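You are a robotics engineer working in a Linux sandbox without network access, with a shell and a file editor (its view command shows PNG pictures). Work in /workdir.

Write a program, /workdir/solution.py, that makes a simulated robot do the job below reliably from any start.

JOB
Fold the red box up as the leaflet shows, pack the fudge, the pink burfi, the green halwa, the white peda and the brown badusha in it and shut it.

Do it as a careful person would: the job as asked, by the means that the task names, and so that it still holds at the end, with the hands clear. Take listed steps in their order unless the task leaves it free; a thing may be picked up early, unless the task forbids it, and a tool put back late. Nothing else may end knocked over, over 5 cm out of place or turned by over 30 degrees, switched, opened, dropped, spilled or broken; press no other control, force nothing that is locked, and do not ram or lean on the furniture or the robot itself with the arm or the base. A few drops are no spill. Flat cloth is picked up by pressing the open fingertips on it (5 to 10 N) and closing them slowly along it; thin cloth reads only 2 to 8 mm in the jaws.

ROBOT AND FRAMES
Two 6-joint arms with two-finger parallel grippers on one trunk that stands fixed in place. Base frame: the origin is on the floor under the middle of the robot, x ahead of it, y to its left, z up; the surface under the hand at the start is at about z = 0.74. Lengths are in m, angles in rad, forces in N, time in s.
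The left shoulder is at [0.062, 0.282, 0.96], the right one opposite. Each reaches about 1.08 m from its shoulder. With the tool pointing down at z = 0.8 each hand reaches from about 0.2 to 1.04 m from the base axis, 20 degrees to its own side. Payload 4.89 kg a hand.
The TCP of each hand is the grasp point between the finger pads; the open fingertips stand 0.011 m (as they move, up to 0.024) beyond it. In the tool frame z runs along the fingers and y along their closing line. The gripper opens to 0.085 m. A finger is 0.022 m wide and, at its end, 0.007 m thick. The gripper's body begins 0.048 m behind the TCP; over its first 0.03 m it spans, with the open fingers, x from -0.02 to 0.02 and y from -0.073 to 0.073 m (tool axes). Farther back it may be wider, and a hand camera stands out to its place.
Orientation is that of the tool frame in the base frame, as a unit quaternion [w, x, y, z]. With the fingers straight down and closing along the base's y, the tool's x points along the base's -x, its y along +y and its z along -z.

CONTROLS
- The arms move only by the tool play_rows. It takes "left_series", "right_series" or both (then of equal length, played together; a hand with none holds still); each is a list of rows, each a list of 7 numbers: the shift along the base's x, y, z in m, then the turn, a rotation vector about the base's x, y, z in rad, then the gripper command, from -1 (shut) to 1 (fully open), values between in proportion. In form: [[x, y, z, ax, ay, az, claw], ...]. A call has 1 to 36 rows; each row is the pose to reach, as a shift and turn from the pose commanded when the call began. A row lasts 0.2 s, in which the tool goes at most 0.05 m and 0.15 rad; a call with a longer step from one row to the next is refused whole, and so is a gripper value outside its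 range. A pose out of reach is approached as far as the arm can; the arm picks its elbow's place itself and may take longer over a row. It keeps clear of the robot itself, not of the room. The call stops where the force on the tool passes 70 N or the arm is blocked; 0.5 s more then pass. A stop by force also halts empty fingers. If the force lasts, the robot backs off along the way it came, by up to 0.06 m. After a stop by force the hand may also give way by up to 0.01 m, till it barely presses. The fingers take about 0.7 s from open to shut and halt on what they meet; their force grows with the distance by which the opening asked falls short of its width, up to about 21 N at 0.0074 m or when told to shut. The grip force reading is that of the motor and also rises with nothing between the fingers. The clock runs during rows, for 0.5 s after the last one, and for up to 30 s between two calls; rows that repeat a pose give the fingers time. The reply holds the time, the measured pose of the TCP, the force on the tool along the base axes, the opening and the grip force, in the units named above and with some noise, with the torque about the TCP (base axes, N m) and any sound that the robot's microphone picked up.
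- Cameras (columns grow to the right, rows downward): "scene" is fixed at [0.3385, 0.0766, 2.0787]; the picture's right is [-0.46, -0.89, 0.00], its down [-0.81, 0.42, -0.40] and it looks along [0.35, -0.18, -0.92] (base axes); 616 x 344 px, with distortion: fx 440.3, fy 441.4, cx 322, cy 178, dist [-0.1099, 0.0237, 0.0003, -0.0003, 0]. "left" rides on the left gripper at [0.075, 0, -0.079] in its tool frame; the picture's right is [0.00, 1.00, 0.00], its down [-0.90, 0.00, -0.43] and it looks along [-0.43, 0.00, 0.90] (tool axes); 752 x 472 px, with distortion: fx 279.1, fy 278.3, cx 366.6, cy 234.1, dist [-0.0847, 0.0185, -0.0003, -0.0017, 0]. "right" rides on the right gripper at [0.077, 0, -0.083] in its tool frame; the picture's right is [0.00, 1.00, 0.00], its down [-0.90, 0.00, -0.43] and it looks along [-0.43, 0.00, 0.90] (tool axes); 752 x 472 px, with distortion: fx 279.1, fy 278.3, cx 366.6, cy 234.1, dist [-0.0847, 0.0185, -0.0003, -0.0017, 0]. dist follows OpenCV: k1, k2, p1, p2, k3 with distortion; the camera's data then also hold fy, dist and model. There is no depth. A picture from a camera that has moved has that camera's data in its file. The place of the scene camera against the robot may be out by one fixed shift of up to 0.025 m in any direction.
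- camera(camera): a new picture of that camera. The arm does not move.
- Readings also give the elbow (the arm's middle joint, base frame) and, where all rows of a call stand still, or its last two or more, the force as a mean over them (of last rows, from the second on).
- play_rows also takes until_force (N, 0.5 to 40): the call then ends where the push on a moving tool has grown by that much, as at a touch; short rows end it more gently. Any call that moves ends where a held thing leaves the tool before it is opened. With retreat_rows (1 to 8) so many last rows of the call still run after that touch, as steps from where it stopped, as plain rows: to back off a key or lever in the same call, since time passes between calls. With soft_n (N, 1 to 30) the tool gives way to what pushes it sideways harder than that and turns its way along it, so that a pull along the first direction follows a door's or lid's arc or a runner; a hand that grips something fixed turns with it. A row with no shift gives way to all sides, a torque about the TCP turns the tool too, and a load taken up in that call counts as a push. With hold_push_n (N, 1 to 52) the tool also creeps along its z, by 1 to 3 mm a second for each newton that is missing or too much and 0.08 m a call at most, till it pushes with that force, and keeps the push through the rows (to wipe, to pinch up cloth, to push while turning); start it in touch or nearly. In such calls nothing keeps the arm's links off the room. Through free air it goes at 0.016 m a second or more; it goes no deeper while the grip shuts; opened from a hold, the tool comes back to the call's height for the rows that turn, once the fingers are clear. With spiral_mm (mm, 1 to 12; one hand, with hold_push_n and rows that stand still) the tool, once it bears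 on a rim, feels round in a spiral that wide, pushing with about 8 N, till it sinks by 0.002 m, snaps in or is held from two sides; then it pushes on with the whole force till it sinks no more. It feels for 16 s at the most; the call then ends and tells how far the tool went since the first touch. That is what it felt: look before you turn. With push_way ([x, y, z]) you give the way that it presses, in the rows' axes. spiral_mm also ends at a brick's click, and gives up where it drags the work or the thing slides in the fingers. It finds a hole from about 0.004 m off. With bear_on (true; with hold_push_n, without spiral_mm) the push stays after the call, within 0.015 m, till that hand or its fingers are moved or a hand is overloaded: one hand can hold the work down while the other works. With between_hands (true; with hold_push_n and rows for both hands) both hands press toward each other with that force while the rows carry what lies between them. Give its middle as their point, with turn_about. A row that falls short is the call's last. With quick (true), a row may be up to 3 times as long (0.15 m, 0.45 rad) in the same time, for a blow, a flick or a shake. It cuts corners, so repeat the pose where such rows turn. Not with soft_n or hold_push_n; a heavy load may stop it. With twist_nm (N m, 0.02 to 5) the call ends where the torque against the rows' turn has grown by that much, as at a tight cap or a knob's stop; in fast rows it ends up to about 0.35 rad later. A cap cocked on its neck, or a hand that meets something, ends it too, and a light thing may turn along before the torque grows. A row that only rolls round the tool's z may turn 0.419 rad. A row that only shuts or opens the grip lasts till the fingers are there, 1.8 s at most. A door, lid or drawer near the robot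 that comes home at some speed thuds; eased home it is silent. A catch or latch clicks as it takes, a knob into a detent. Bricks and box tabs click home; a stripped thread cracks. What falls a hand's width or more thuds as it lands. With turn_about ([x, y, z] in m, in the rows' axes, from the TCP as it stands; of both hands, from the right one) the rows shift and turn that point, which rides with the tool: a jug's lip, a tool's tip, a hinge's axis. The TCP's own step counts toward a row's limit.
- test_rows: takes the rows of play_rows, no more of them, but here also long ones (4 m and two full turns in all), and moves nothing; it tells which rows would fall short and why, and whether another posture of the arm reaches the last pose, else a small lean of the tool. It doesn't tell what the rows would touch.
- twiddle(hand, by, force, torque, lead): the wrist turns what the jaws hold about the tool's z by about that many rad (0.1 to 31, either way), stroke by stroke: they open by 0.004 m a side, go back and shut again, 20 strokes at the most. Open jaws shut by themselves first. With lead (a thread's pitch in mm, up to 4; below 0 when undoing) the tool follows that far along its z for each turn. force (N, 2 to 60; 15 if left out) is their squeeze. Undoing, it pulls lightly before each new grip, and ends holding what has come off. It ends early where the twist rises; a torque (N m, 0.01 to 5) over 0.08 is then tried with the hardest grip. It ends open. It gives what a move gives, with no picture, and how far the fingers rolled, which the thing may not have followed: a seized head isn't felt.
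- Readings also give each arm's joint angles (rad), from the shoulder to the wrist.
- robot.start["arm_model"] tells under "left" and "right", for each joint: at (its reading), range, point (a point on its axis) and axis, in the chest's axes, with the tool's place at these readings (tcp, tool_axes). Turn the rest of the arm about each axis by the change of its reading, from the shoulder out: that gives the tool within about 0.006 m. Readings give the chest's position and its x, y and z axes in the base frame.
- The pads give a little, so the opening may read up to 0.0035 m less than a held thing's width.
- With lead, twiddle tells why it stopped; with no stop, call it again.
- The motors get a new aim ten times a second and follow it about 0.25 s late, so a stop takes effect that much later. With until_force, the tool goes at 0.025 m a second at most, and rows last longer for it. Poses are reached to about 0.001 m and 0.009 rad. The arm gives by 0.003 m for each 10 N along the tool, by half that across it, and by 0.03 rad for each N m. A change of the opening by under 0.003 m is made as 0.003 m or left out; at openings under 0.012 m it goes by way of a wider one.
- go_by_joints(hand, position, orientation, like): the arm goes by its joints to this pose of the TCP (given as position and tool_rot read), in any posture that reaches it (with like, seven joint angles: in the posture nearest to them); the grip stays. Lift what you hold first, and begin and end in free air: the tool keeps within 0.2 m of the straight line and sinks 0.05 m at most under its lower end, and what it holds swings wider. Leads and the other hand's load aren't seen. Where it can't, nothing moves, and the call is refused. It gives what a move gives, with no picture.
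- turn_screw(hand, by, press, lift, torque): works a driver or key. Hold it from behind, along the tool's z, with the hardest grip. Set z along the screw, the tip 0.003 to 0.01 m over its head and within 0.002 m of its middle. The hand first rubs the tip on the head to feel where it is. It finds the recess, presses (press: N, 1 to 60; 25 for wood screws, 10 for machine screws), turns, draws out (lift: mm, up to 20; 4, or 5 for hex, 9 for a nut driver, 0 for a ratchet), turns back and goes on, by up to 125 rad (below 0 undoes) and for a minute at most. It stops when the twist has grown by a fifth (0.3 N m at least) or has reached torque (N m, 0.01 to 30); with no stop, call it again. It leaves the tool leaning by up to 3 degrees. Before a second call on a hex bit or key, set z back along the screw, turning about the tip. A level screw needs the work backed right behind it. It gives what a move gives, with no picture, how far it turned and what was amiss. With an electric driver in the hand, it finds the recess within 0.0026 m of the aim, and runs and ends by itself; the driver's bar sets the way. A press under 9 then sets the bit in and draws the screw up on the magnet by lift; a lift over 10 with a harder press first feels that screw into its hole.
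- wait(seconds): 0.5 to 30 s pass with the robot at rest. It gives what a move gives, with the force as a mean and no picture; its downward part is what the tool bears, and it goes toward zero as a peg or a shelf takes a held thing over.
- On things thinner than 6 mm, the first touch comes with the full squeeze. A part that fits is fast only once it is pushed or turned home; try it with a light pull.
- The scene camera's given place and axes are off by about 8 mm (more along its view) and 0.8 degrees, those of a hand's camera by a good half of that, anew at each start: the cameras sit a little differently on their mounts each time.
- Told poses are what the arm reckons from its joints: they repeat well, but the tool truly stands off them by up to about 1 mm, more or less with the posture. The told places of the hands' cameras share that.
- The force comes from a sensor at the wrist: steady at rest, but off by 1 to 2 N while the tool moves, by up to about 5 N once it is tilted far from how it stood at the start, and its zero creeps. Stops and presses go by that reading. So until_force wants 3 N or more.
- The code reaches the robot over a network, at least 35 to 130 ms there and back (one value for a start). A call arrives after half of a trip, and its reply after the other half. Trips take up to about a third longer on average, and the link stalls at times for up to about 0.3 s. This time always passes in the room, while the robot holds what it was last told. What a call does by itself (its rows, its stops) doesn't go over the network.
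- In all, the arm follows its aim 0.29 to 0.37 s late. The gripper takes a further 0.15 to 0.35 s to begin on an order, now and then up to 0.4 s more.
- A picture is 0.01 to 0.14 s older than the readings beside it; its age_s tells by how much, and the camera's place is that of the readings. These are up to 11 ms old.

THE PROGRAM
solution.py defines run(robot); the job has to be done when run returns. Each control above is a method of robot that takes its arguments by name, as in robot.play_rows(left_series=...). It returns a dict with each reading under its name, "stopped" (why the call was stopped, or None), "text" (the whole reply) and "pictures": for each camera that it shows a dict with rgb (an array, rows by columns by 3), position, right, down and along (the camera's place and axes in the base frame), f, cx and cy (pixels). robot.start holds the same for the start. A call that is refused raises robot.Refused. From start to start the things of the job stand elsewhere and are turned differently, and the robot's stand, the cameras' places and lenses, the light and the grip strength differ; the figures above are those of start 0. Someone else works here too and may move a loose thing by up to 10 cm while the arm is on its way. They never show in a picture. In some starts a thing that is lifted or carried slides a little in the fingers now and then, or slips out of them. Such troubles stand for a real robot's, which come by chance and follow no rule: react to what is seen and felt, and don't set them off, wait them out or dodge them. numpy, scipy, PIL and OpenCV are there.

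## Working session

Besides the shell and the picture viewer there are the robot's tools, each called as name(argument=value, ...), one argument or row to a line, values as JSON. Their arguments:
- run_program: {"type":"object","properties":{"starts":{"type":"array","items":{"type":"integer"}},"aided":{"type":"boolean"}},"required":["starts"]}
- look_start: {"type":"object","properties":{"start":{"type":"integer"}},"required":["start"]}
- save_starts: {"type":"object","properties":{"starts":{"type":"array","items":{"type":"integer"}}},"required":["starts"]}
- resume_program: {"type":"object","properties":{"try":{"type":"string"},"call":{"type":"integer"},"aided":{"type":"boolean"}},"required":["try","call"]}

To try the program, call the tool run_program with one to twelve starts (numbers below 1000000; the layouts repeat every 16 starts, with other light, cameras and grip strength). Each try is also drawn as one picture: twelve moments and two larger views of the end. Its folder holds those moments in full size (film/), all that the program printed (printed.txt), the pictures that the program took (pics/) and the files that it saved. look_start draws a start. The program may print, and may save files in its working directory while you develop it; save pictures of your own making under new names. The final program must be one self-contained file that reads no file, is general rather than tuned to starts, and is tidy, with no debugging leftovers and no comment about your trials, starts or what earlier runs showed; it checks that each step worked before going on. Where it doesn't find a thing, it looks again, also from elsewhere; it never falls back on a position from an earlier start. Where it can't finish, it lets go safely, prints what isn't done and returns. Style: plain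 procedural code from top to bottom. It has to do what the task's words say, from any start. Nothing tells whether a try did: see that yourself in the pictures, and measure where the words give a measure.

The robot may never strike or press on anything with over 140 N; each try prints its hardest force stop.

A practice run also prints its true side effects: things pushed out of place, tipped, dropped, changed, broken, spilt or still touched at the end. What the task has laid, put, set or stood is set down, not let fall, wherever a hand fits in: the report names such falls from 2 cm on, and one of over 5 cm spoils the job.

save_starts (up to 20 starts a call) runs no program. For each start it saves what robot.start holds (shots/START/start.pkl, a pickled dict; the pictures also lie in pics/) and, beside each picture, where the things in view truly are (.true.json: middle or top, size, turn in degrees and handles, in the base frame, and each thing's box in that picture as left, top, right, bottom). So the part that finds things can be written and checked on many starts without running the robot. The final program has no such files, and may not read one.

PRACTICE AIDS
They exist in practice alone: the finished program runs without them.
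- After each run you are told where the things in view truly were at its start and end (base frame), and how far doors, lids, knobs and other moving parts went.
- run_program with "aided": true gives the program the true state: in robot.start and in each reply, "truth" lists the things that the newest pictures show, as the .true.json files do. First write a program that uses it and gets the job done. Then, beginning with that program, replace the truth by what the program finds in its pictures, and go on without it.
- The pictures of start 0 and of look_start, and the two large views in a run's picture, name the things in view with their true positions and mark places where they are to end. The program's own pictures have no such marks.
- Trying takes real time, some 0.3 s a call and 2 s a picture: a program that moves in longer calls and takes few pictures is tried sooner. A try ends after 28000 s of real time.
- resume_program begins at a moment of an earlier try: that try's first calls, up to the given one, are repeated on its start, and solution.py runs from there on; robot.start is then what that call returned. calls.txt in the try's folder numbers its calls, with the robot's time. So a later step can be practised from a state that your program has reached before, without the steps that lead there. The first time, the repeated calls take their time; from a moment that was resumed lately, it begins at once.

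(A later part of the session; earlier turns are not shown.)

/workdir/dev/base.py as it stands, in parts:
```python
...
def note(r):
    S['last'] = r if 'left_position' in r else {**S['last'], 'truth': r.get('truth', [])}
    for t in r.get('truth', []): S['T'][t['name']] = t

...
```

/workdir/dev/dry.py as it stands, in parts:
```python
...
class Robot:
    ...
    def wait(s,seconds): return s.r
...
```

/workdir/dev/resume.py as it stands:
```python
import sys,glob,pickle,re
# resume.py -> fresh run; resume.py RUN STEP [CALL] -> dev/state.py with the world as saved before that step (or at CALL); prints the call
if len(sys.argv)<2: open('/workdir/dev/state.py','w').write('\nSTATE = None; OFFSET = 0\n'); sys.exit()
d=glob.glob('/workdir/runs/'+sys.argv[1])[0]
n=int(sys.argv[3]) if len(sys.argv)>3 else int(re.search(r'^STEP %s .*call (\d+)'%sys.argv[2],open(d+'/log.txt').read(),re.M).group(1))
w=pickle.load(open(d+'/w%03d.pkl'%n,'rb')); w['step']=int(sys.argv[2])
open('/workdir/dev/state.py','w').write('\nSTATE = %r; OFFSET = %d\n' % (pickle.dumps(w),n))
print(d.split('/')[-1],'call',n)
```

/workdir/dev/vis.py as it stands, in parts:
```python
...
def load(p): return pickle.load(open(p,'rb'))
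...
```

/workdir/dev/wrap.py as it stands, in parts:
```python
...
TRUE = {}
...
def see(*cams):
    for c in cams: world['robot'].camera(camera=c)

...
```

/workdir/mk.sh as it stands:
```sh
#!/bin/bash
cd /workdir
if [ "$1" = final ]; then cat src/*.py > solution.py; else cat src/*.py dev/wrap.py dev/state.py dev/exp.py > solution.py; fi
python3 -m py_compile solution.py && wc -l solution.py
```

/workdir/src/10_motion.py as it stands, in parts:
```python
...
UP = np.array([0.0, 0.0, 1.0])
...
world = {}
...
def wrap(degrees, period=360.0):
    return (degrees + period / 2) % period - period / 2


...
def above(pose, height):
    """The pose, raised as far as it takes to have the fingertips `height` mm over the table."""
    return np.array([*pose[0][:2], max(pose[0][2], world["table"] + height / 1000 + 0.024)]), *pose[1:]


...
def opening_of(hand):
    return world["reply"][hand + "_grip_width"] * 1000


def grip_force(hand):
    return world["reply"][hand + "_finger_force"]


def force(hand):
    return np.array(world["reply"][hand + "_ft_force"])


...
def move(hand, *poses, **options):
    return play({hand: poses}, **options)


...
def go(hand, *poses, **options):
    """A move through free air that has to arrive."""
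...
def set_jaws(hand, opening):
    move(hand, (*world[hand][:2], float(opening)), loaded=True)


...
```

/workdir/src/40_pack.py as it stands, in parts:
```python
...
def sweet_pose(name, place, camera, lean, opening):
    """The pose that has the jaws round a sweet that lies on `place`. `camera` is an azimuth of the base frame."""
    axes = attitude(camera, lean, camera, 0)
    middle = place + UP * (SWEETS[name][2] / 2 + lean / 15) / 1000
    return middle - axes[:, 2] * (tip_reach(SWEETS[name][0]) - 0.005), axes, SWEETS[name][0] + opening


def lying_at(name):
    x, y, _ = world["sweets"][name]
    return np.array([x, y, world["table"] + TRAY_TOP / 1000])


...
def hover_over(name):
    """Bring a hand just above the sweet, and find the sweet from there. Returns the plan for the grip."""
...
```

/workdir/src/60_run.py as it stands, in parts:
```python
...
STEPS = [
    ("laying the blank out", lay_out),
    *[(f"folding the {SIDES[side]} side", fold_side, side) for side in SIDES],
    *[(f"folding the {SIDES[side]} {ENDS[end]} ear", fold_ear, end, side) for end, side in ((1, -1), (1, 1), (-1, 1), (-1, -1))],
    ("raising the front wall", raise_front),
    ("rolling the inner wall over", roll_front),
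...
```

```bash
cd /workdir && cat > dev/exp.py <<'E'

LAST = 99
def patch():
    name = 'pink burfi'
    hand, camera, lean = hover_over(name)
    grip = sweet_pose(name, lying_at(name), camera, lean, 12)
    go(hand, above(grip, 58))
    move(hand, grip, step=5, until_force=4)
    rng = np.random.default_rng(1); D = []
    for i in range(330):
        a = 36 - rng.uniform(0.2, 2.6); o = a + rng.choice([rng.uniform(4, 7), rng.uniform(7, 20)]); style = i % 3
        set_jaws(hand, o); t0 = world['reply']['clock']; w = opening_of(hand)
        p, A, _ = world[hand]
        if style == 0: set_jaws(hand, a)
        elif style == 1: move(hand, (p + UP * 0.001, A, a), *[(p, A, a)] * 5, loaded=True)
        else: move(hand, *[(p, A, x) for x in np.linspace(o, a, 7)[1:]], *[(p, A, a)] * 2, loaded=True)
        D.append((style, o, w, a, opening_of(hand), grip_force(hand), world['reply']['clock'] - t0))
    np.save('D.npy', D)
    set_jaws(hand, 48)
    raise Done
E
python3 dev/resume.py 046_start19 18 356 && ./mk.sh
```

```text
046_start19 call 356
1524 solution.py
```

resume_program(
  try="046_start19",
  call=356,
  aided=true,
)

```text
start 19: the program ran to its end; ended at 1738 s after 666 calls; force stops 0; side effects: none; picture: runs/050_start19/film.png
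truly, at the start (base frame, m): red box middle [0.792, -0.128, 0.741], turned -160.0 degrees; fudge middle [0.74, 0.254, 0.755], turned -111.0 degrees; red box inside top [0.793, -0.13, 0.743], turned -160.0 degrees; pink burfi middle [0.794, 0.237, 0.754], turned -118.0 degrees; green halwa middle [0.843, 0.208, 0.754], turned -112.0 degrees; white peda middle [0.896, 0.191, 0.753], turned -114.0 degrees; brown badusha middle [0.945, 0.163, 0.754], turned -114.0 degrees; red box right side middle [0.696, -0.163, 0.741], turned to -0.0 degrees (shut 90.0, open 0.0); red box right front ear middle [0.659, -0.062, 0.741], turned to -0.0 degrees (shut 90.0, open 0.0); red box right back ear middle [0.733, -0.263, 0.741], turned to 0.0 degrees (shut 90.0, open 0.0); red box front wall middle [0.755, -0.027, 0.741], turned to -0.0 degrees (shut 90.0, open 0.0); red box wall top middle [0.745, 0.0, 0.741], turned to -0.0 degrees (shut 90.0, open 0.0); red box back wall middle [0.829, -0.229, 0.741], turned to -0.0 degrees (shut 90.0, open 0.0); red box inner wall middle [0.735, 0.027, 0.741], turned to 0.0 degrees (shut 90.0, open 0.0); red box right lid wing middle [0.779, -0.359, 0.741], turned to 0.0 degrees (shut 90.0, open 0.0); steel sweet tray middle [0.845, 0.211, 0.745], turned -114.0 degrees
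truly, at the end (base frame, m): red box middle [0.753, -0.051, 0.741], turned -180.0 degrees; fudge middle [0.74, 0.254, 0.755], turned -111.0 degrees; red box inside top [0.753, -0.052, 0.743], turned -180.0 degrees; pink burfi middle [0.793, 0.237, 0.754], turned -118.0 degrees; green halwa middle [0.843, 0.208, 0.754], turned -112.0 degrees; white peda middle [0.896, 0.191, 0.753], turned -114.0 degrees; brown badusha middle [0.945, 0.163, 0.754], turned -114.0 degrees; steel sweet tray middle [0.845, 0.211, 0.745], turned -114.0 degrees; red box lid flap middle [0.755, -0.302, 0.88], turned to 43.2 degrees (shut 90.0, open 0.0); red box left front ear middle [0.8, 0.028, 0.767], turned to 89.6 degrees (shut 90.0, open 0.0); red box front wall middle [0.753, 0.031, 0.767], turned to 89.4 degrees (shut 90.0, open 0.0); red box right lid wing middle [0.683, -0.228, 0.832], turned to 89.9 degrees (shut 90.0, open 0.0); red box wall top middle [0.753, 0.028, 0.793], turned to 88.6 degrees (shut 90.0, open 0.0); red box inner wall middle [0.753, 0.024, 0.767], turned to 90.6 degrees (shut 90.0, open 0.0); red box lid middle [0.755, -0.237, 0.814], turned to 3.5 degrees (shut 90.0, open 0.0); red box left lid wing middle [0.827, -0.227, 0.832], turned to 90.4 degrees (shut 90.0, open 0.0)
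truly, parts that move: red box right side turns from 90 (shut) to 0 (open) degrees: -0 at the start, -0 to -0 on the way, -0 at the end; red box right front ear turns from 90 (shut) to 0 (open) degrees: -0 at the start, -0 to -0 on the way, -0 at the end; red box right back ear turns from 90 (shut) to 0 (open) degrees: 0 at the start, 0 to 0 on the way, 0 at the end; red box front wall turns from 90 (shut) to 0 (open) degrees: -0 at the start, -0 to 89.4 on the way, 89.4 at the end; red box wall top turns from 90 (shut) to 0 (open) degrees: -0 at the start, -0 to 88.6 on the way, 88.6 at the end; red box back wall turns from 90 (shut) to 0 (open) degrees: -0 at the start, -0 to -0 on the way, -0 at the end; red box inner wall turns from 90 (shut) to 0 (open) degrees: 0 at the start, 0 to 90.6 on the way, 90.6 at the end; red box right lid wing turns from 90 (shut) to 0 (open) degrees: 0 at the start, 0 to 89.9 on the way, 89.9 at the end
```

```bash
cd /workdir && python3 - <<'E'
import numpy as np, cv2
D=np.load('runs/050_start19/D.npy')
im=np.full((700,1260,3),255,np.uint8)
for st,o,w,a,r,g,dt in D:
    x=int(st*420+20+(36-a)*145); y=int(400-min(g,18)*21)
    c=(0,0,255) if o-a<7 else (255,0,0)
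    cv2.circle(im,(x,y),3,c,-1)
    cv2.circle(im,(int(st*420+20+(o-37)*20),int(560-(w-o)*80)),2,(0,120,0),-1)
for g in range(0,19,2): cv2.line(im,(0,400-g*21),(1260,400-g*21),(220,220,220)); cv2.putText(im,str(g),(0,400-g*21),0,.4,(0,0,0))
for st in range(3):
  for s in (0,.5,1,1.5,2,2.5): cv2.putText(im,str(s),(int(st*420+20+s*145),420),0,.4,(0,0,0))
cv2.line(im,(0,560),(1260,560),(200,200,200))
cv2.imwrite('v/a.png',im)
np.set_printoptions(suppress=True,precision=2)
print(D[D[:,5]>(36-D[:,3])*3.3+2])
E
```

```text
[[ 2.   41.57 41.6  35.65 36.    4.2   3.  ]
 [ 0.   41.79 41.6  34.3  36.    7.6   2.  ]
 [ 0.   52.65 52.4  33.87 36.    9.1   1.8 ]
 [ 0.   43.84 43.6  33.91 36.    9.1   1.4 ]
 [ 2.   53.6  53.6  33.88 36.    9.    2.7 ]
 [ 0.   42.78 42.4  33.99 36.    9.7   1.5 ]
 [ 1.   43.41 43.2  34.   36.    9.5   1.9 ]
 [ 2.   39.79 39.2  33.81 36.    9.3   2.3 ]]
```

View /workdir/v/a.png

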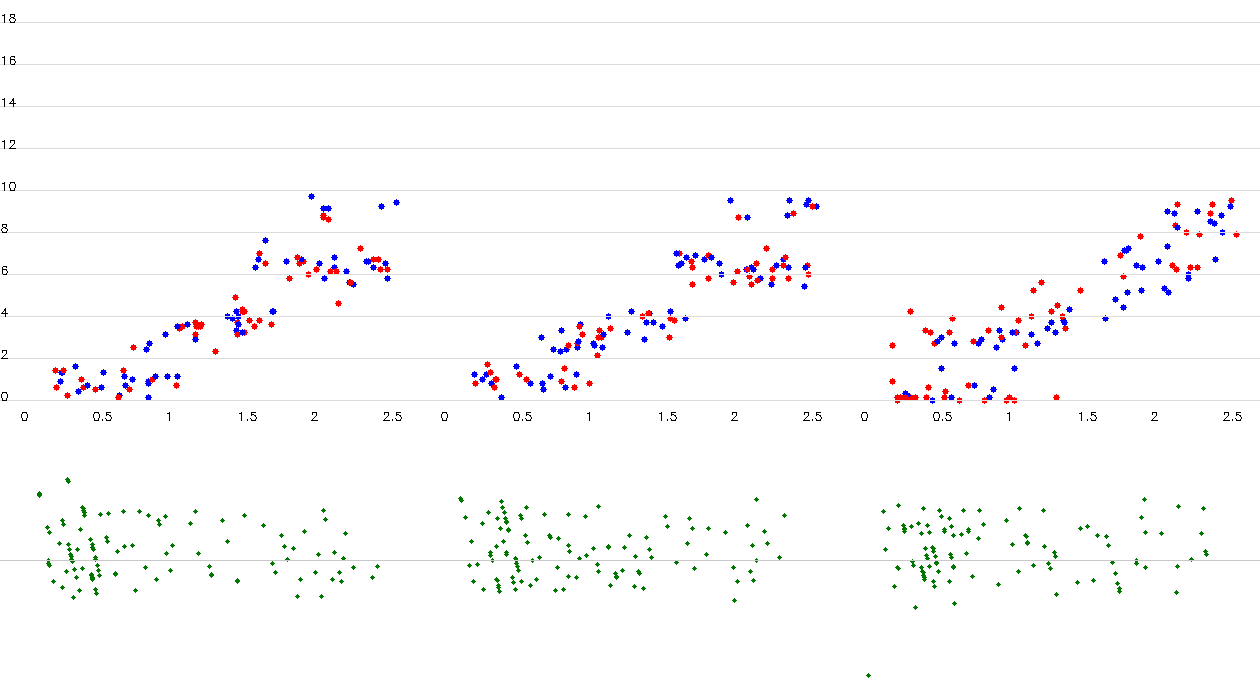

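```bash
cd /workdir && cat > dev/exp.py <<'E'

LAST = 99
def patch():
    name = 'pink burfi'
    hand, camera, lean = hover_over(name)
    grip = sweet_pose(name, lying_at(name), camera, lean, 12)
    go(hand, above(grip, 58))
    move(hand, grip, step=5, until_force=4)
    R = world['robot'].r
    r = R.test_rows(left_series=[[0, 0, 0, 0, 0, 0, 0]]); note('note', list(r), r['text'][:300])
    polls = 'left_finger_force' in r
    r = R.camera(camera='scene'); note('note', list(r))
    rng = np.random.default_rng(1)
    for i in range(24 if polls else 70):
        a = 36 - (0.5, 1.4)[i % 2]; o = a + rng.uniform(4, 12)
        set_jaws(hand, o); t0 = world['reply']['clock']; w = opening_of(hand)
        p, A, _ = world[hand]
        move(hand, (p + UP * 0.0005 * (-1) ** i, A, a), loaded=True)
        rs = [world['reply']] + ([R.test_rows(left_series=[[0, 0, 0, 0, 0, 0, 0]]) for _ in range(9)] if polls else [R.wait(seconds=0.5)])
        note('note %.1f>%.1f' % (w, a), *['%.1f:%.1f/%.1f' % (r['clock'] - t0, r['left_grip_width'] * 1000, r['left_finger_force']) for r in rs])
    set_jaws(hand, 48)
    raise Done
E
python3 dev/resume.py 046_start19 18 356 && ./mk.sh
```

```text
046_start19 call 356
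1526 solution.py
```

resume_program(
  try="046_start19",
  call=356,
  aided=true,
)

```text
start 19: the program ran to its end; ended at 915 s after 218 calls; force stops 0; side effects: none; picture: runs/051_start19/film.png
truly, at the start (base frame, m): red box middle [0.792, -0.128, 0.741], turned -160.0 degrees; fudge middle [0.74, 0.254, 0.755], turned -111.0 degrees; red box inside top [0.793, -0.13, 0.743], turned -160.0 degrees; pink burfi middle [0.794, 0.237, 0.754], turned -118.0 degrees; green halwa middle [0.843, 0.208, 0.754], turned -112.0 degrees; white peda middle [0.896, 0.191, 0.753], turned -114.0 degrees; brown badusha middle [0.945, 0.163, 0.754], turned -114.0 degrees; red box right side middle [0.696, -0.163, 0.741], turned to -0.0 degrees (shut 90.0, open 0.0); red box right front ear middle [0.659, -0.062, 0.741], turned to -0.0 degrees (shut 90.0, open 0.0); red box right back ear middle [0.733, -0.263, 0.741], turned to 0.0 degrees (shut 90.0, open 0.0); red box front wall middle [0.755, -0.027, 0.741], turned to -0.0 degrees (shut 90.0, open 0.0); red box wall top middle [0.745, 0.0, 0.741], turned to -0.0 degrees (shut 90.0, open 0.0); red box back wall middle [0.829, -0.229, 0.741], turned to -0.0 degrees (shut 90.0, open 0.0); red box inner wall middle [0.735, 0.027, 0.741], turned to 0.0 degrees (shut 90.0, open 0.0); red box right lid wing middle [0.779, -0.359, 0.741], turned to 0.0 degrees (shut 90.0, open 0.0); steel sweet tray middle [0.845, 0.211, 0.745], turned -114.0 degrees
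truly, at the end (base frame, m): red box middle [0.753, -0.051, 0.741], turned -180.0 degrees; fudge middle [0.74, 0.254, 0.755], turned -111.0 degrees; red box inside top [0.753, -0.052, 0.743], turned -180.0 degrees; pink burfi middle [0.793, 0.236, 0.754], turned -118.0 degrees; green halwa middle [0.843, 0.208, 0.754], turned -112.0 degrees; white peda middle [0.896, 0.191, 0.753], turned -114.0 degrees; brown badusha middle [0.945, 0.163, 0.754], turned -114.0 degrees; steel sweet tray middle [0.845, 0.211, 0.745], turned -114.0 degrees; red box lid flap middle [0.755, -0.302, 0.88], turned to 43.2 degrees (shut 90.0, open 0.0); red box left front ear middle [0.8, 0.028, 0.767], turned to 89.6 degrees (shut 90.0, open 0.0); red box front wall middle [0.753, 0.031, 0.767], turned to 89.4 degrees (shut 90.0, open 0.0); red box right lid wing middle [0.683, -0.228, 0.832], turned to 89.9 degrees (shut 90.0, open 0.0); red box wall top middle [0.753, 0.028, 0.793], turned to 88.6 degrees (shut 90.0, open 0.0); red box inner wall middle [0.753, 0.024, 0.767], turned to 90.6 degrees (shut 90.0, open 0.0); red box lid middle [0.755, -0.237, 0.814], turned to 3.5 degrees (shut 90.0, open 0.0); red box left lid wing middle [0.827, -0.227, 0.832], turned to 90.4 degrees (shut 90.0, open 0.0)
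truly, parts that move: red box right side turns from 90 (shut) to 0 (open) degrees: -0 at the start, -0 to -0 on the way, -0 at the end; red box right front ear turns from 90 (shut) to 0 (open) degrees: -0 at the start, -0 to -0 on the way, -0 at the end; red box right back ear turns from 90 (shut) to 0 (open) degrees: 0 at the start, 0 to 0 on the way, 0 at the end; red box front wall turns from 90 (shut) to 0 (open) degrees: -0 at the start, -0 to 89.4 on the way, 89.4 at the end; red box wall top turns from 90 (shut) to 0 (open) degrees: -0 at the start, -0 to 88.6 on the way, 88.6 at the end; red box back wall turns from 90 (shut) to 0 (open) degrees: -0 at the start, -0 to -0 on the way, -0 at the end; red box inner wall turns from 90 (shut) to 0 (open) degrees: 0 at the start, 0 to 90.6 on the way, 90.6 at the end; red box right lid wing turns from 90 (shut) to 0 (open) degrees: 0 at the start, 0 to 89.9 on the way, 89.9 at the end
```

```bash
cd /workdir && grep ^note runs/051_start19/log.txt | cut -c6-300 | (head -2; cat) | awk 'NR<=2{print;next}{printf "%s | ", $0; if(NR%3==0)print ""}'; grep ^note runs/051_start19/log.txt | tail -n +3 | cut -c6-200 | paste - - 
```

```text
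['stopped', 'text', 'every row is in reach', 'truth', 'pictures'] every row is in reach
['stopped', 'text', 'taken', 'truth', 'pictures']
44.0>35.5 1.3:36.0/0.0 2.4:36.0/0.1	46.0>34.6 2.1:36.0/3.6 3.3:36.0/3.4
40.8>35.5 1.3:36.0/0.5 2.5:36.0/0.6	46.0>34.6 2.2:36.0/3.0 3.3:36.0/4.4
41.6>35.5 1.3:36.0/0.6 2.4:36.0/0.3	42.0>34.6 2.2:36.0/3.6 3.3:36.0/3.8
46.8>35.5 1.3:36.0/0.7 2.4:36.0/0.5	42.0>34.6 1.9:36.0/4.1 3.1:36.0/3.4
43.6>35.5 1.4:36.0/0.5 2.5:36.0/0.9	38.8>34.6 2.1:36.0/4.1 3.3:36.0/3.9
45.6>35.5 1.3:36.0/0.6 2.4:36.0/0.5	42.8>34.6 2.1:36.0/4.0 3.3:36.0/3.9
42.8>35.5 1.4:36.0/0.5 2.5:36.0/0.6	44.8>34.6 2.1:36.0/3.8 3.3:36.0/3.9
41.6>35.5 1.1:36.0/1.0 2.3:36.0/0.9	42.0>34.6 2.3:36.0/3.8 3.5:36.0/4.2
40.8>35.5 1.3:36.0/0.6 2.4:36.0/0.4	42.0>34.6 2.2:36.0/3.7 3.3:36.0/3.8
41.6>35.5 1.4:36.0/0.7 2.5:36.0/0.2	40.8>34.6 2.2:36.0/3.7 3.3:36.0/3.7
45.6>35.5 1.3:36.0/1.1 2.4:36.0/0.9	40.8>34.6 2.1:36.0/3.7 3.3:36.0/3.7
43.6>35.5 1.1:36.0/0.6 2.2:36.0/0.6	46.8>34.6 2.2:36.0/3.8 3.3:36.0/3.9
47.6>35.5 1.4:36.0/0.6 2.5:36.0/0.4	44.8>34.6 2.3:36.0/4.0 3.4:36.0/4.0
43.6>35.5 1.4:36.0/0.2 2.5:36.0/1.1	40.8>34.6 2.0:36.0/4.0 3.1:36.0/4.2
40.8>35.5 1.3:36.0/1.0 2.4:36.0/0.2	46.8>34.6 2.1:36.0/4.6 3.2:36.0/4.4
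43.6>35.5 1.3:36.0/0.2 2.5:36.0/1.0	40.0>34.6 2.0:36.0/4.0 3.1:36.0/3.5
44.8>35.5 1.4:36.0/0.7 2.5:36.0/0.9	44.8>34.6 2.0:36.0/3.8 3.2:36.0/4.6
44.8>35.5 1.4:36.0/0.3 2.5:36.0/0.9	46.0>34.6 2.2:36.0/4.0 3.3:36.0/4.1
39.6>35.5 1.4:36.0/0.5 2.5:36.0/0.6	42.8>34.6 2.2:36.0/3.4 3.3:36.0/3.6
43.6>35.5 1.1:36.0/0.6 2.2:36.0/1.5	38.8>34.6 2.0:36.0/3.7 3.1:36.0/4.5
44.8>35.5 1.4:36.0/0.6 2.5:36.0/0.7	46.0>34.6 2.4:36.0/3.9 3.5:36.0/3.2
44.8>35.5 1.2:36.0/0.7 2.3:36.0/0.7	40.8>34.6 2.6:36.0/3.2 3.7:36.0/3.7
46.8>35.5 1.3:36.0/0.7 2.4:36.0/1.1	42.8>34.6 2.1:36.0/3.8 3.2:36.0/3.9
43.6>35.5 1.4:36.0/1.1 2.5:36.0/0.6	44.8>34.6 2.2:36.0/3.6 3.3:36.0/4.1
40.8>35.5 1.3:36.0/0.8 2.4:36.0/1.0	44.8>34.6 2.5:36.0/3.7 3.6:36.0/4.1
45.6>35.5 1.3:36.0/0.9 2.4:36.0/0.7	44.8>34.6 2.2:36.0/4.0 3.3:36.0/3.5
41.6>35.5 1.4:36.0/0.8 2.5:36.0/0.3	44.8>34.6 2.2:36.0/4.0 3.3:36.0/4.0
41.6>35.5 1.3:36.0/0.9 2.4:36.0/1.1	38.8>34.6 2.0:36.0/3.9 3.1:36.0/3.8
46.8>35.5 1.1:36.0/0.9 2.2:36.0/0.0	46.0>34.6 2.2:36.0/3.6 3.3:36.0/4.4
46.8>35.5 1.3:36.0/0.5 2.5:36.0/0.6	42.8>34.6 2.4:36.0/3.5 3.5:36.0/4.2
41.6>35.5 1.4:36.0/0.2 2.5:36.0/0.4	38.8>34.6 2.1:36.0/3.9 3.3:36.0/4.2
44.8>35.5 1.3:36.0/0.6 2.5:36.0/0.6	44.8>34.6 2.5:36.0/4.1 3.6:36.0/3.9
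46.8>35.5 1.3:36.0/0.4 2.4:36.0/0.3	40.8>34.6 2.1:36.0/3.6 3.3:36.0/3.9
41.6>35.5 1.4:36.0/0.8 2.5:36.0/1.0	44.0>34.6 2.0:36.0/3.8 3.1:36.0/3.6
45.6>35.5 1.3:36.0/0.8 2.5:36.0/0.8	46.8>34.6 2.2:36.0/3.3 3.3:36.0/3.6
```

```bash
cd /workdir && python3 - <<'E'
import numpy as np
D=np.load('runs/050_start19/D.npy')
for st in (0,1,2):
    d=D[D[:,0]==st]; d=d[np.argsort(-d[:,3])]
    print(st,' '.join('%.2f:%.1f/%.1f'%(36-r[3],r[5],r[6]) for r in d if 0.9<36-r[3]<2.35))
E
grep -B3 -A8 "slipped" runs/046_start17/log.txt | cut -c1-190
```

```text
0 0.91:1.0/1.3 0.93:1.1/1.4 1.00:3.1/1.4 1.02:1.1/1.4 1.08:0.7/1.3 1.08:1.1/1.5 1.09:3.5/1.3 1.10:3.4/1.3 1.12:3.5/1.1 1.15:3.6/1.4 1.21:2.9/1.4 1.21:3.7/1.4 1.21:3.1/1.2 1.22:3.5/1.3 1.23:3.5/1.4 1.25:3.5/1.3 1.25:3.6/1.2 1.35:2.3/1.3 1.43:4.0/2.2 1.47:3.9/1.3 1.49:4.9/2.2 1.49:3.3/1.5 1.49:4.2/2.2 1.50:3.7/2.0 1.50:3.1/1.2 1.51:3.6/1.3 1.51:4.0/1.4 1.53:3.2/1.3 1.53:4.3/1.9 1.54:4.2/2.2 1.54:4.2/2.2 1.54:4.2/2.0 1.55:3.2/2.2 1.58:3.8/1.4 1.61:3.5/1.9 1.62:6.3/2.3 1.64:6.7/2.2 1.65:7.0/2.1 1.65:3.8/1.2 1.70:7.6/2.0 1.70:6.5/2.0 1.74:3.6/1.1 1.74:4.2/1.4 1.75:4.2/1.3 1.84:6.6/2.1 1.86:5.8/2.2 1.92:6.8/2.2 1.93:6.5/2.1 1.94:6.7/2.2 1.95:6.6/2.1 1.99:6.0/1.1 2.01:9.7/1.5 2.05:6.2/1.4 2.07:6.5/1.6 2.09:8.7/1.5 2.09:9.1/1.4 2.09:8.8/1.6 2.10:5.8/1.3 2.13:8.6/1.5 2.13:9.1/1.8 2.14:6.1/1.3 2.17:6.3/1.3 2.17:6.8/1.3 2.18:6.1/1.3 2.20:4.6/1.1 2.25:6.1/1.4 2.27:5.6/1.5 2.28:5.6/1.4 2.30:5.5/1.3 2.35:7.2/1.3
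1 0.93:0.6/2.0 0.94:1.2/1.9 0.95:2.5/1.9 0.95:2.7/1.9 0.96:2.8/1.9 0.96:3.5/2.0 0.97:3.6/2.0 0.98:3.1/2.0 1.03:0.8/1.9 1.06:2.7/1.9 1.07:2.6/1.9 1.08:2.1/1.9 1.09:3.0/1.9 1.10:3.3/2.0 1.11:3.0/2.0 1.12:2.5/1.9 1.13:3.1/2.0 1.16:4.0/2.0 1.18:3.4/2.0 1.29:3.2/1.9 1.32:4.2/2.0 1.39:4.0/1.9 1.41:2.9/2.0 1.43:3.7/1.9 1.44:4.1/1.9 1.45:4.1/1.9 1.47:3.7/2.6 1.54:3.5/2.6 1.58:3.0/2.6 1.59:4.2/1.9 1.59:3.9/2.6 1.61:3.8/2.0 1.63:7.0/2.6 1.65:6.4/2.5 1.65:7.0/2.6 1.66:6.5/2.6 1.69:3.9/1.9 1.70:6.8/2.5 1.73:6.6/1.9 1.74:5.5/1.9 1.74:6.3/2.6 1.76:6.9/1.9 1.82:6.7/2.6 1.85:6.9/2.6 1.85:5.8/2.0 1.87:6.8/2.5 1.93:6.5/2.6 1.94:6.0/1.9 2.00:9.5/1.9 2.03:5.6/2.0 2.05:6.1/1.9 2.06:8.7/1.9 2.11:6.2/1.9 2.12:6.2/1.9 2.12:8.7/2.0 2.14:5.9/1.9 2.15:5.5/2.0 2.15:6.3/2.0 2.16:6.2/2.0 2.18:6.5/2.0 2.19:5.7/1.9 2.21:5.8/1.9 2.25:7.2/1.9 2.28:5.5/1.9 2.29:6.2/2.0 2.29:5.8/1.9 2.32:6.4/1.9
2 0.92:0.5/2.3 0.94:2.5/2.5 0.96:3.3/3.4 0.97:4.4/2.3 0.97:3.0/2.4 0.98:2.9/2.3 1.01:0.0/2.3 1.03:0.1/2.3 1.05:3.2/2.8 1.07:0.0/2.4 1.07:1.5/2.5 1.07:3.2/3.0 1.08:3.2/2.3 1.09:3.8/2.4 1.14:2.6/2.4 1.18:3.1/2.3 1.19:4.0/2.4 1.20:5.2/2.5 1.23:2.7/2.4 1.25:5.6/2.4 1.29:3.4/2.4 1.32:3.7/2.6 1.32:4.2/2.3 1.35:3.2/2.6 1.36:0.1/2.3 1.36:4.5/2.5 1.39:4.0/3.0 1.41:3.8/2.5 1.41:3.7/2.3 1.41:3.4/3.0 1.44:4.3/3.0 1.52:5.2/3.0 1.69:6.6/3.0 1.69:3.9/3.1 1.76:4.8/2.4 1.80:6.9/3.0 1.82:5.9/2.3 1.82:4.4/2.6 1.82:7.1/3.0 1.84:7.1/3.0 1.84:5.1/2.3 1.85:7.2/3.1 1.91:6.4/3.0 1.94:7.8/2.3 1.94:5.2/2.3 1.95:6.3/3.0 2.06:6.6/3.2 2.10:5.3/2.3 2.12:9.0/2.7 2.12:7.3/2.9 2.13:5.1/2.3 2.15:6.4/2.4 2.17:8.9/2.3 2.17:8.3/2.4 2.18:6.2/2.4 2.19:8.2/2.3 2.19:9.3/2.3 2.25:8.0/2.6 2.26:6.0/2.4 2.27:5.8/2.3 2.28:6.3/2.4 2.32:6.3/2.6 2.33:9.0/2.5 2.34:7.9/2.4
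480 t788 set_jaws<grip_lightly l(-167.0 -4.1 11.9) F(0.9 -0.4 -1.1) w49.6 g0.1 
481 t791 set_jaws<grip_lightly l(-166.8 -3.9 11.2) F(1.0 -0.6 -0.9) w45.6 g2.4 
482 t792 pack_sweet<persist l(-166.9 -4.5 55.2) F(0.1 -0.5 -1.9) w41.5 g0.0 STOP 4 (left hand): the held thing left the tool; the commanded pose is now the measured one
  !! TROUBLE the brown badusha slipped out of the fingers
483 t795 stand_back<stand_back l(-166.8 -5.0 243.4) F(0.5 -0.6 -2.3) w44.9 g0.1 r(300.4 -38.0 240.5) F(-0.3 0.0 -1.2) 
484 t797 stand_back<stand_back l(-340.0 -36.7 355.7) F(0.8 0.3 -1.2) r(102.2 13.3 355.4) F(-0.5 0.2 -0.9) 
  LOOK n688 s0.036 err(2.0 0.3 y0.0) BW 31/33 LID 4/4 FLAP 42/42 RW 104/90 LW 87/90 RS 87/90 LS 87/89 RBE 94/91 LBE 78/90 
488 t802 park<hover_over r(300.2 -40.3 240.2) F(-0.5 0.4 -0.7) box=(2 0 1 y0 t0) 
489 t805 hover_over<pack_sweet l(-164.8 -3.3 63.1) F(0.6 -1.0 -1.5) w57.6 g0.1 
  SWEET dusha err(0.0 -2.0 y0) at(-168 0 14 t0) 
492 t806 pack_sweet<persist l(-166.1 1.6 63.5) F(0.6 -0.6 -1.7) w57.6 g0.1 
493 t809 pack_sweet<persist l(-166.1 1.2 12.0) F(0.1 -0.6 -1.4) w57.6 g0.1 
```

```bash
cd /workdir
cat > dev/exp.py <<'E'

LAST = 99
def patch(): pass
def probe():
    name = 'fudge'
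    hand, camera, lean = hover_over(name)
    t = TRUE[name]; note('note est', np.round(world['sweets'][name], 3), t['centre'], t['yaw'], hand, lean)
    camera += wrap(t['yaw'] - world['sweets'][name][2], 180); world['sweets'][name] = (*t['centre'][:2], t['yaw'])
    grip = sweet_pose(name, lying_at(name), camera, lean, 12)
    go(hand, above(grip, 58))
    move(hand, grip, step=5, until_force=4)
    for a in np.arange(56.2, 52.3, -0.3):
        line = 'note %.1f: ' % a
        for k in range(4):
            set_jaws(hand, 60 + 0.2 * k); t0 = world['reply']['clock']
            set_jaws(hand, a); line += '%.1f/%.1f/%.1f ' % (opening_of(hand), grip_force(hand), world['reply']['clock'] - t0)
            if world['reply']['stopped']: note(line, 'DENT'); set_jaws(hand, 66); raise Done
        if a > 54.4:
            p, A, o = world[hand]; u = p + UP * 0.012
            s = move(hand, (u, A, o), (u + UP * 0.02, A, o), (u, A, o), step=20, loaded=True)
            world['reply'] = world['robot'].wait(seconds=4); see(hand)
            line += 'lift z%.3f t%.0f w%.1f g%.1f F%.2f %s' % (TRUE[name]['centre'][2], TRUE[name]['tilt'], opening_of(hand), grip_force(hand), force(hand)[2], s and 'LEFT')
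            move(hand, (p, A, o), step=3, until_force=3); set_jaws(hand, 60); world['reply'] = world['robot'].wait(seconds=2); line += ' F%.2f' % force(hand)[2]
            move(hand, (p, A, 60.0))
        note(line)
    set_jaws(hand, 66); raise Done
STEPS[0] = ('probe', probe)
E
python3 dev/resume.py && ./mk.sh
```

```text
1531 solution.py
```

run_program(
  starts=[3,6,8],
  aided=true,
)

```text
start 3: the program ran to its end; ended at 250 s after 169 calls; force stops 0; side effects: wr fudge broken; picture: runs/052_start3/film.png
truly, at the start (base frame, m): red box middle [0.792, -0.128, 0.741], turned -160.0 degrees; fudge middle [0.74, 0.254, 0.755], turned -111.0 degrees; red box inside top [0.793, -0.13, 0.743], turned -160.0 degrees; pink burfi middle [0.794, 0.237, 0.754], turned -118.0 degrees; green halwa middle [0.843, 0.208, 0.754], turned -112.0 degrees; white peda middle [0.896, 0.191, 0.753], turned -114.0 degrees; brown badusha middle [0.945, 0.163, 0.754], turned -114.0 degrees; red box right side middle [0.696, -0.163, 0.741], turned to -0.0 degrees (shut 90.0, open 0.0); red box right front ear middle [0.659, -0.062, 0.741], turned to -0.0 degrees (shut 90.0, open 0.0); red box right back ear middle [0.733, -0.263, 0.741], turned to 0.0 degrees (shut 90.0, open 0.0); red box front wall middle [0.755, -0.027, 0.741], turned to -0.0 degrees (shut 90.0, open 0.0); red box wall top middle [0.745, 0.0, 0.741], turned to -0.0 degrees (shut 90.0, open 0.0)
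truly, at the end (base frame, m): red box middle [0.792, -0.128, 0.741], turned -160.0 degrees; fudge middle [0.741, 0.254, 0.755], turned -111.0 degrees; red box inside top [0.793, -0.13, 0.743], turned -160.0 degrees; pink burfi middle [0.794, 0.237, 0.754], turned -118.0 degrees; green halwa middle [0.843, 0.208, 0.754], turned -112.0 degrees; white peda middle [0.896, 0.191, 0.753], turned -114.0 degrees; brown badusha middle [0.945, 0.163, 0.754], turned -114.0 degrees; steel sweet tray middle [0.845, 0.211, 0.745], turned -114.0 degrees; red box inner wall middle [0.735, 0.027, 0.741], turned to 0.0 degrees (shut 90.0, open 0.0); red box wall top middle [0.745, 0.0, 0.741], turned to -0.0 degrees (shut 90.0, open 0.0); red box lid flap middle [0.898, -0.416, 0.741], turned to 0.0 degrees (shut 90.0, open 0.0); red box left front ear middle [0.851, 0.008, 0.741], turned to -0.0 degrees (shut 90.0, open 0.0); red box lid middle [0.864, -0.324, 0.741], turned to 0.0 degrees (shut 90.0, open 0.0); red box right lid wing middle [0.779, -0.359, 0.741], turned to 0.0 degrees (shut 90.0, open 0.0); red box front wall middle [0.755, -0.027, 0.741], turned to -0.0 degrees (shut 90.0, open 0.0); red box left lid wing middle [0.951, -0.296, 0.741], turned to 0.0 degrees (shut 90.0, open 0.0)
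truly, parts that move: red box right side turns from 90 (shut) to 0 (open) degrees: -0 at the start, -0 to -0 on the way, -0 at the end; red box right front ear turns from 90 (shut) to 0 (open) degrees: -0 at the start, -0 to -0 on the way, -0 at the end; red box right back ear turns from 90 (shut) to 0 (open) degrees: 0 at the start, 0 to 0 on the way, 0 at the end; red box front wall turns from 90 (shut) to 0 (open) degrees: -0 at the start, -0 to -0 on the way, -0 at the end; red box wall top turns from 90 (shut) to 0 (open) degrees: -0 at the start, -0 to -0 on the way, -0 at the end; red box right lid wing turns from 90 (shut) to 0 (open) degrees: 0 at the start, 0 to 0 on the way, 0 at the end; red box back wall turns from 90 (shut) to 0 (open) degrees: -0 at the start, -0 to -0 on the way, -0 at the end; red box lid turns from 90 (shut) to 0 (open) degrees: 0 at the start, 0 to 0 on the way, 0 at the end

start 6: the program ran to its end; ended at 162 s after 110 calls; force stops 0; side effects: none; picture: runs/052_start6/film.png
truly, at the start (base frame, m): red box middle [0.841, -0.171, 0.741], turned 146.0 degrees; fudge middle [0.851, 0.185, 0.755], turned -42.0 degrees; red box inside top [0.84, -0.172, 0.743], turned 146.0 degrees; pink burfi middle [0.886, 0.229, 0.754], turned -49.0 degrees; green halwa middle [0.93, 0.264, 0.754], turned -43.0 degrees; white peda middle [0.965, 0.308, 0.753], turned -45.0 degrees; brown badusha middle [1.009, 0.343, 0.754], turned -45.0 degrees; red box right back ear middle [0.697, -0.203, 0.741], turned to 0.0 degrees (shut 90.0, open 0.0); red box right lid wing middle [0.647, -0.296, 0.741], turned to 0.0 degrees (shut 90.0, open 0.0); red box right side middle [0.756, -0.114, 0.741], turned to -0.0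 degrees (shut 90.0, open 0.0); red box back wall middle [0.782, -0.26, 0.741], turned to -0.0 degrees (shut 90.0, open 0.0); red box lid middle [0.725, -0.345, 0.741], turned to 0.0 degrees (shut 90.0, open 0.0); red box right front ear middle [0.816, -0.025, 0.741], turned to -0.0 degrees (shut 90.0, open 0.0); red box lid flap middle [0.671, -0.426, 0.741], turned to 0.0 degrees (shut 90.0, open 0.0); red box left lid wing middle [0.799, -0.398, 0.741], turned to 0.0 degrees (shut 90.0, open 0.0); red box left back ear middle [0.867, -0.316, 0.741], turned to 0.0 degrees (shut 90.0, open 0.0)
truly, at the end (base frame, m): red box middle [0.841, -0.171, 0.741], turned 146.0 degrees; fudge middle [0.852, 0.185, 0.755], turned -42.0 degrees; red box inside top [0.84, -0.172, 0.743], turned 146.0 degrees; pink burfi middle [0.886, 0.229, 0.754], turned -49.0 degrees; green halwa middle [0.93, 0.264, 0.754], turned -43.0 degrees; white peda middle [0.965, 0.308, 0.753], turned -45.0 degrees; brown badusha middle [1.009, 0.343, 0.754], turned -45.0 degrees; steel sweet tray middle [0.928, 0.267, 0.745], turned -45.0 degrees; red box right front ear middle [0.816, -0.025, 0.741], turned to -0.0 degrees (shut 90.0, open 0.0); red box inner wall middle [0.933, -0.034, 0.741], turned to 0.0 degrees (shut 90.0, open 0.0); red box wall top middle [0.917, -0.058, 0.741], turned to -0.0 degrees (shut 90.0, open 0.0); red box lid flap middle [0.671, -0.426, 0.741], turned to 0.0 degrees (shut 90.0, open 0.0); red box front wall middle [0.901, -0.082, 0.741], turned to -0.0 degrees (shut 90.0, open 0.0); red box lid middle [0.725, -0.345, 0.741], turned to 0.0 degrees (shut 90.0, open 0.0); red box right lid wing middle [0.647, -0.296, 0.741], turned to 0.0 degrees (shut 90.0, open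 0.0); red box left lid wing middle [0.799, -0.398, 0.741], turned to 0.0 degrees (shut 90.0, open 0.0)
truly, parts that move: red box right back ear turns from 90 (shut) to 0 (open) degrees: 0 at the start, 0 to 0 on the way, 0 at the end; red box right lid wing turns from 90 (shut) to 0 (open) degrees: 0 at the start, 0 to 0 on the way, 0 at the end; red box right side turns from 90 (shut) to 0 (open) degrees: -0 at the start, -0 to -0 on the way, -0 at the end; red box back wall turns from 90 (shut) to 0 (open) degrees: -0 at the start, -0 to -0 on the way, -0 at the end; red box lid turns from 90 (shut) to 0 (open) degrees: 0 at the start, 0 to 0 on the way, 0 at the end; red box right front ear turns from 90 (shut) to 0 (open) degrees: -0 at the start, -0 to -0 on the way, -0 at the end; red box lid flap turns from 90 (shut) to 0 (open) degrees: 0 at the start, 0 to 0 on the way, 0 at the end; red box left lid wing turns from 90 (shut) to 0 (open) degrees: 0 at the start, 0 to 0 on the way, 0 at the end

start 8: the program ran to its end; ended at 160 s after 106 calls; force stops 0; side effects: none; picture: runs/052_start8/film.png
truly, at the start (base frame, m): red box middle [0.656, -0.122, 0.741], turned 161.0 degrees; fudge middle [0.68, 0.396, 0.755], turned -152.0 degrees; red box inside top [0.656, -0.123, 0.743], turned 161.0 degrees; pink burfi middle [0.709, 0.347, 0.754], turned -159.0 degrees; green halwa middle [0.727, 0.294, 0.754], turned -153.0 degrees; white peda middle [0.755, 0.246, 0.753], turned -155.0 degrees; brown badusha middle [0.773, 0.192, 0.754], turned -155.0 degrees; red box right side middle [0.56, -0.088, 0.741], turned to -0.0 degrees (shut 90.0, open 0.0); steel sweet tray middle [0.73, 0.294, 0.745], turned -155.0 degrees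; red box back wall middle [0.621, -0.223, 0.741], turned to -0.0 degrees (shut 90.0, open 0.0); red box right back ear middle [0.525, -0.189, 0.741], turned to 0.0 degrees (shut 90.0, open 0.0); red box front wall middle [0.692, -0.02, 0.741], turned to -0.0 degrees (shut 90.0, open 0.0); red box right front ear middle [0.596, 0.014, 0.741], turned to -0.0 degrees (shut 90.0, open 0.0); red box left side middle [0.753, -0.156, 0.741], turned to -0.0 degrees (shut 90.0, open 0.0); red box wall top middle [0.702, 0.007, 0.741], turned to -0.0 degrees (shut 90.0, open 0.0); red box inner wall middle [0.711, 0.034, 0.741], turned to 0.0 degrees (shut 90.0, open 0.0)
truly, at the end (base frame, m): red box middle [0.656, -0.122, 0.741], turned 161.0 degrees; fudge middle [0.679, 0.397, 0.755], turned -152.0 degrees; red box inside top [0.656, -0.123, 0.743], turned 161.0 degrees; pink burfi middle [0.709, 0.347, 0.754], turned -159.0 degrees; green halwa middle [0.727, 0.294, 0.754], turned -153.0 degrees; white peda middle [0.755, 0.246, 0.753], turned -155.0 degrees; brown badusha middle [0.773, 0.192, 0.754], turned -155.0 degrees; steel sweet tray middle [0.73, 0.294, 0.745], turned -155.0 degrees; red box lid flap middle [0.555, -0.411, 0.741], turned to 0.0 degrees (shut 90.0, open 0.0); red box lid middle [0.587, -0.319, 0.741], turned to 0.0 degrees (shut 90.0, open 0.0); red box right lid wing middle [0.499, -0.292, 0.741], turned to 0.0 degrees (shut 90.0, open 0.0); red box left lid wing middle [0.672, -0.353, 0.741], turned to 0.0 degrees (shut 90.0, open 0.0); red box back wall middle [0.621, -0.223, 0.741], turned to -0.0 degrees (shut 90.0, open 0.0); red box right back ear middle [0.525, -0.189, 0.741], turned to 0.0 degrees (shut 90.0, open 0.0); red box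 left back ear middle [0.717, -0.256, 0.741], turned to 0.0 degrees (shut 90.0, open 0.0); red box inner wall middle [0.711, 0.034, 0.741], turned to 0.0 degrees (shut 90.0, open 0.0)
truly, parts that move: red box right side turns from 90 (shut) to 0 (open) degrees: -0 at the start, -0 to -0 on the way, -0 at the end; red box back wall turns from 90 (shut) to 0 (open) degrees: -0 at the start, -0 to -0 on the way, -0 at the end; red box right back ear turns from 90 (shut) to 0 (open) degrees: 0 at the start, 0 to 0 on the way, 0 at the end; red box front wall turns from 90 (shut) to 0 (open) degrees: -0 at the start, -0 to -0 on the way, -0 at the end; red box right front ear turns from 90 (shut) to 0 (open) degrees: -0 at the start, -0 to -0 on the way, -0 at the end; red box left side turns from 90 (shut) to 0 (open) degrees: -0 at the start, -0 to -0 on the way, -0 at the end; red box wall top turns from 90 (shut) to 0 (open) degrees: -0 at the start, -0 to -0 on the way, -0 at the end; red box inner wall turns from 90 (shut) to 0 (open) degrees: 0 at the start, 0 to 0 on the way, 0 at the end
```

```bash
cd /workdir && for s in 3 6 8; do grep ^note runs/052_start$s/log.txt | cut -c6-200; done
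```

```text
est [ 0.745  0.254 68.   ] [0.74, 0.254, 0.755] -111.0 left 6
56.2: 56.3/0.2/1.4 56.3/0.1/1.4 56.3/0.0/1.4 56.3/0.1/1.4 lift z0.755 t0 w56.3 g0.0 F0.80 None F0.20
55.9: 56.3/0.0/1.1 56.3/0.0/1.4 56.3/0.1/1.4 56.3/0.0/1.4 lift z0.755 t0 w56.3 g0.1 F0.70 None F0.40
55.6: 56.1/0.8/1.4 56.1/0.2/1.2 56.1/0.2/1.2 56.1/0.1/1.2 lift z0.755 t0 w56.1 g0.1 F0.80 None F0.60
55.3: 56.1/0.1/1.4 56.1/0.1/1.2 55.7/0.8/1.3 56.1/1.1/1.4 lift z0.765 t0 w55.7 g0.5 F-0.10 None F0.60
55.0: 55.2/0.9/1.1 55.7/1.0/1.4 55.7/0.3/1.1 55.2/0.7/1.4 lift z0.767 t0 w55.2 g1.3 F0.10 None F1.00
54.7: 55.7/1.1/1.1 55.2/0.7/1.4 55.7/0.8/1.4 55.7/0.5/1.4 lift z0.765 t0 w56.1 g0.9 F0.50 None F0.30
54.4: 55.2/1.6/1.3 53.9/3.6/1.6 55.2/1.0/1.4 54.8/1.5/1.2 lift z0.766 t0 w54.8 g1.7 F0.30 None F1.10
54.1: 54.8/1.2/1.4 53.7/9.8/1.2 54.3/0.0/1.3 54.3/0.2/1.4 
53.8: 53.7/0.3/1.1 53.7/0.1/1.1 53.7/0.0/1.4 53.7/0.1/1.1 
53.5: 53.7/0.0/1.4 53.7/0.2/1.1 53.7/0.1/1.4 53.7/0.0/1.4 
53.2: 53.7/0.1/1.4 53.7/0.0/1.2 53.7/0.1/1.2 53.7/0.0/1.3 
52.9: 53.2/0.9/1.4 53.7/1.1/1.1 53.7/0.3/1.4 53.2/1.1/1.4 
52.6: 53.7/1.1/1.4 52.8/1.0/1.4 53.2/0.8/1.1 53.7/0.9/1.4 
52.3: 53.2/0.9/1.2 52.8/0.0/2.0  DENT
est [  0.856   0.186 138.   ] [0.851, 0.185, 0.755] -42.0 left 21
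56.2: 56.4/0.0/1.6 56.4/0.0/1.6 56.4/0.2/1.5 56.4/0.2/1.6 lift z0.755 t0 w56.4 g0.0 F0.00 None F0.30
55.9: 56.4/0.2/1.2 56.4/0.1/1.3 56.4/0.1/1.1 56.4/0.0/1.4 lift z0.755 t0 w56.4 g0.0 F0.50 None F0.60
55.6: 55.6/1.2/1.1 55.9/1.6/1.2 55.9/0.2/1.3 55.9/0.1/1.1 lift z0.755 t0 w55.9 g0.1 F0.60 None F0.60
55.3: 55.9/0.0/1.1 55.9/0.0/1.4 55.9/0.2/1.3 55.9/0.1/1.3 lift z0.755 t0 w55.9 g0.0 F0.50 None F0.20
55.0: 55.6/0.9/1.1 55.6/1.0/1.4 55.9/1.2/1.1 55.1/1.4/1.3 lift z0.767 t0 w55.1 g0.6 F0.20 None F-0.30
54.7: 55.6/1.0/1.1 54.8/1.5/1.3 55.1/1.1/1.4 55.6/1.3/1.1 lift z0.767 t0 w55.6 g0.6 F-0.40 None F0.70
54.4: 54.8/1.5/1.1 54.0/3.8/1.5 54.0/3.9/1.7 55.9/0.0/1.8  DENT
est [ 0.685  0.398 28.   ] [0.68, 0.396, 0.755] -152.0 left 0
56.2: 56.0/0.0/1.5 56.5/0.0/1.5 56.5/0.0/1.5 56.5/0.1/1.3 lift z0.755 t0 w56.5 g0.1 F0.20 None F0.30
55.9: 56.5/0.0/1.1 56.5/0.0/1.5 56.5/0.1/1.3 56.5/0.1/1.3 lift z0.755 t0 w56.5 g0.1 F-0.20 None F0.30
55.6: 56.5/0.0/1.3 56.5/0.0/1.3 56.5/0.0/1.1 56.5/0.1/1.1 lift z0.755 t0 w56.5 g0.1 F0.00 None F0.20
55.3: 55.5/1.2/1.1 56.0/1.1/1.1 56.0/0.6/1.1 56.0/0.1/1.3 lift z0.755 t0 w56.0 g0.3 F0.40 None F0.20
55.0: 55.3/0.7/1.3 55.5/0.3/1.1 56.0/1.4/1.4 55.3/1.6/1.3 lift z0.767 t0 w55.3 g1.1 F-0.40 None F-0.10
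54.7: 55.5/1.3/1.3 55.5/1.2/1.3 55.3/1.6/1.3 55.3/1.1/1.2 lift z0.768 t0 w55.3 g0.6 F-0.10 None F0.00
54.4: 54.8/1.7/1.3 59.5/1.7/1.8  DENT
```

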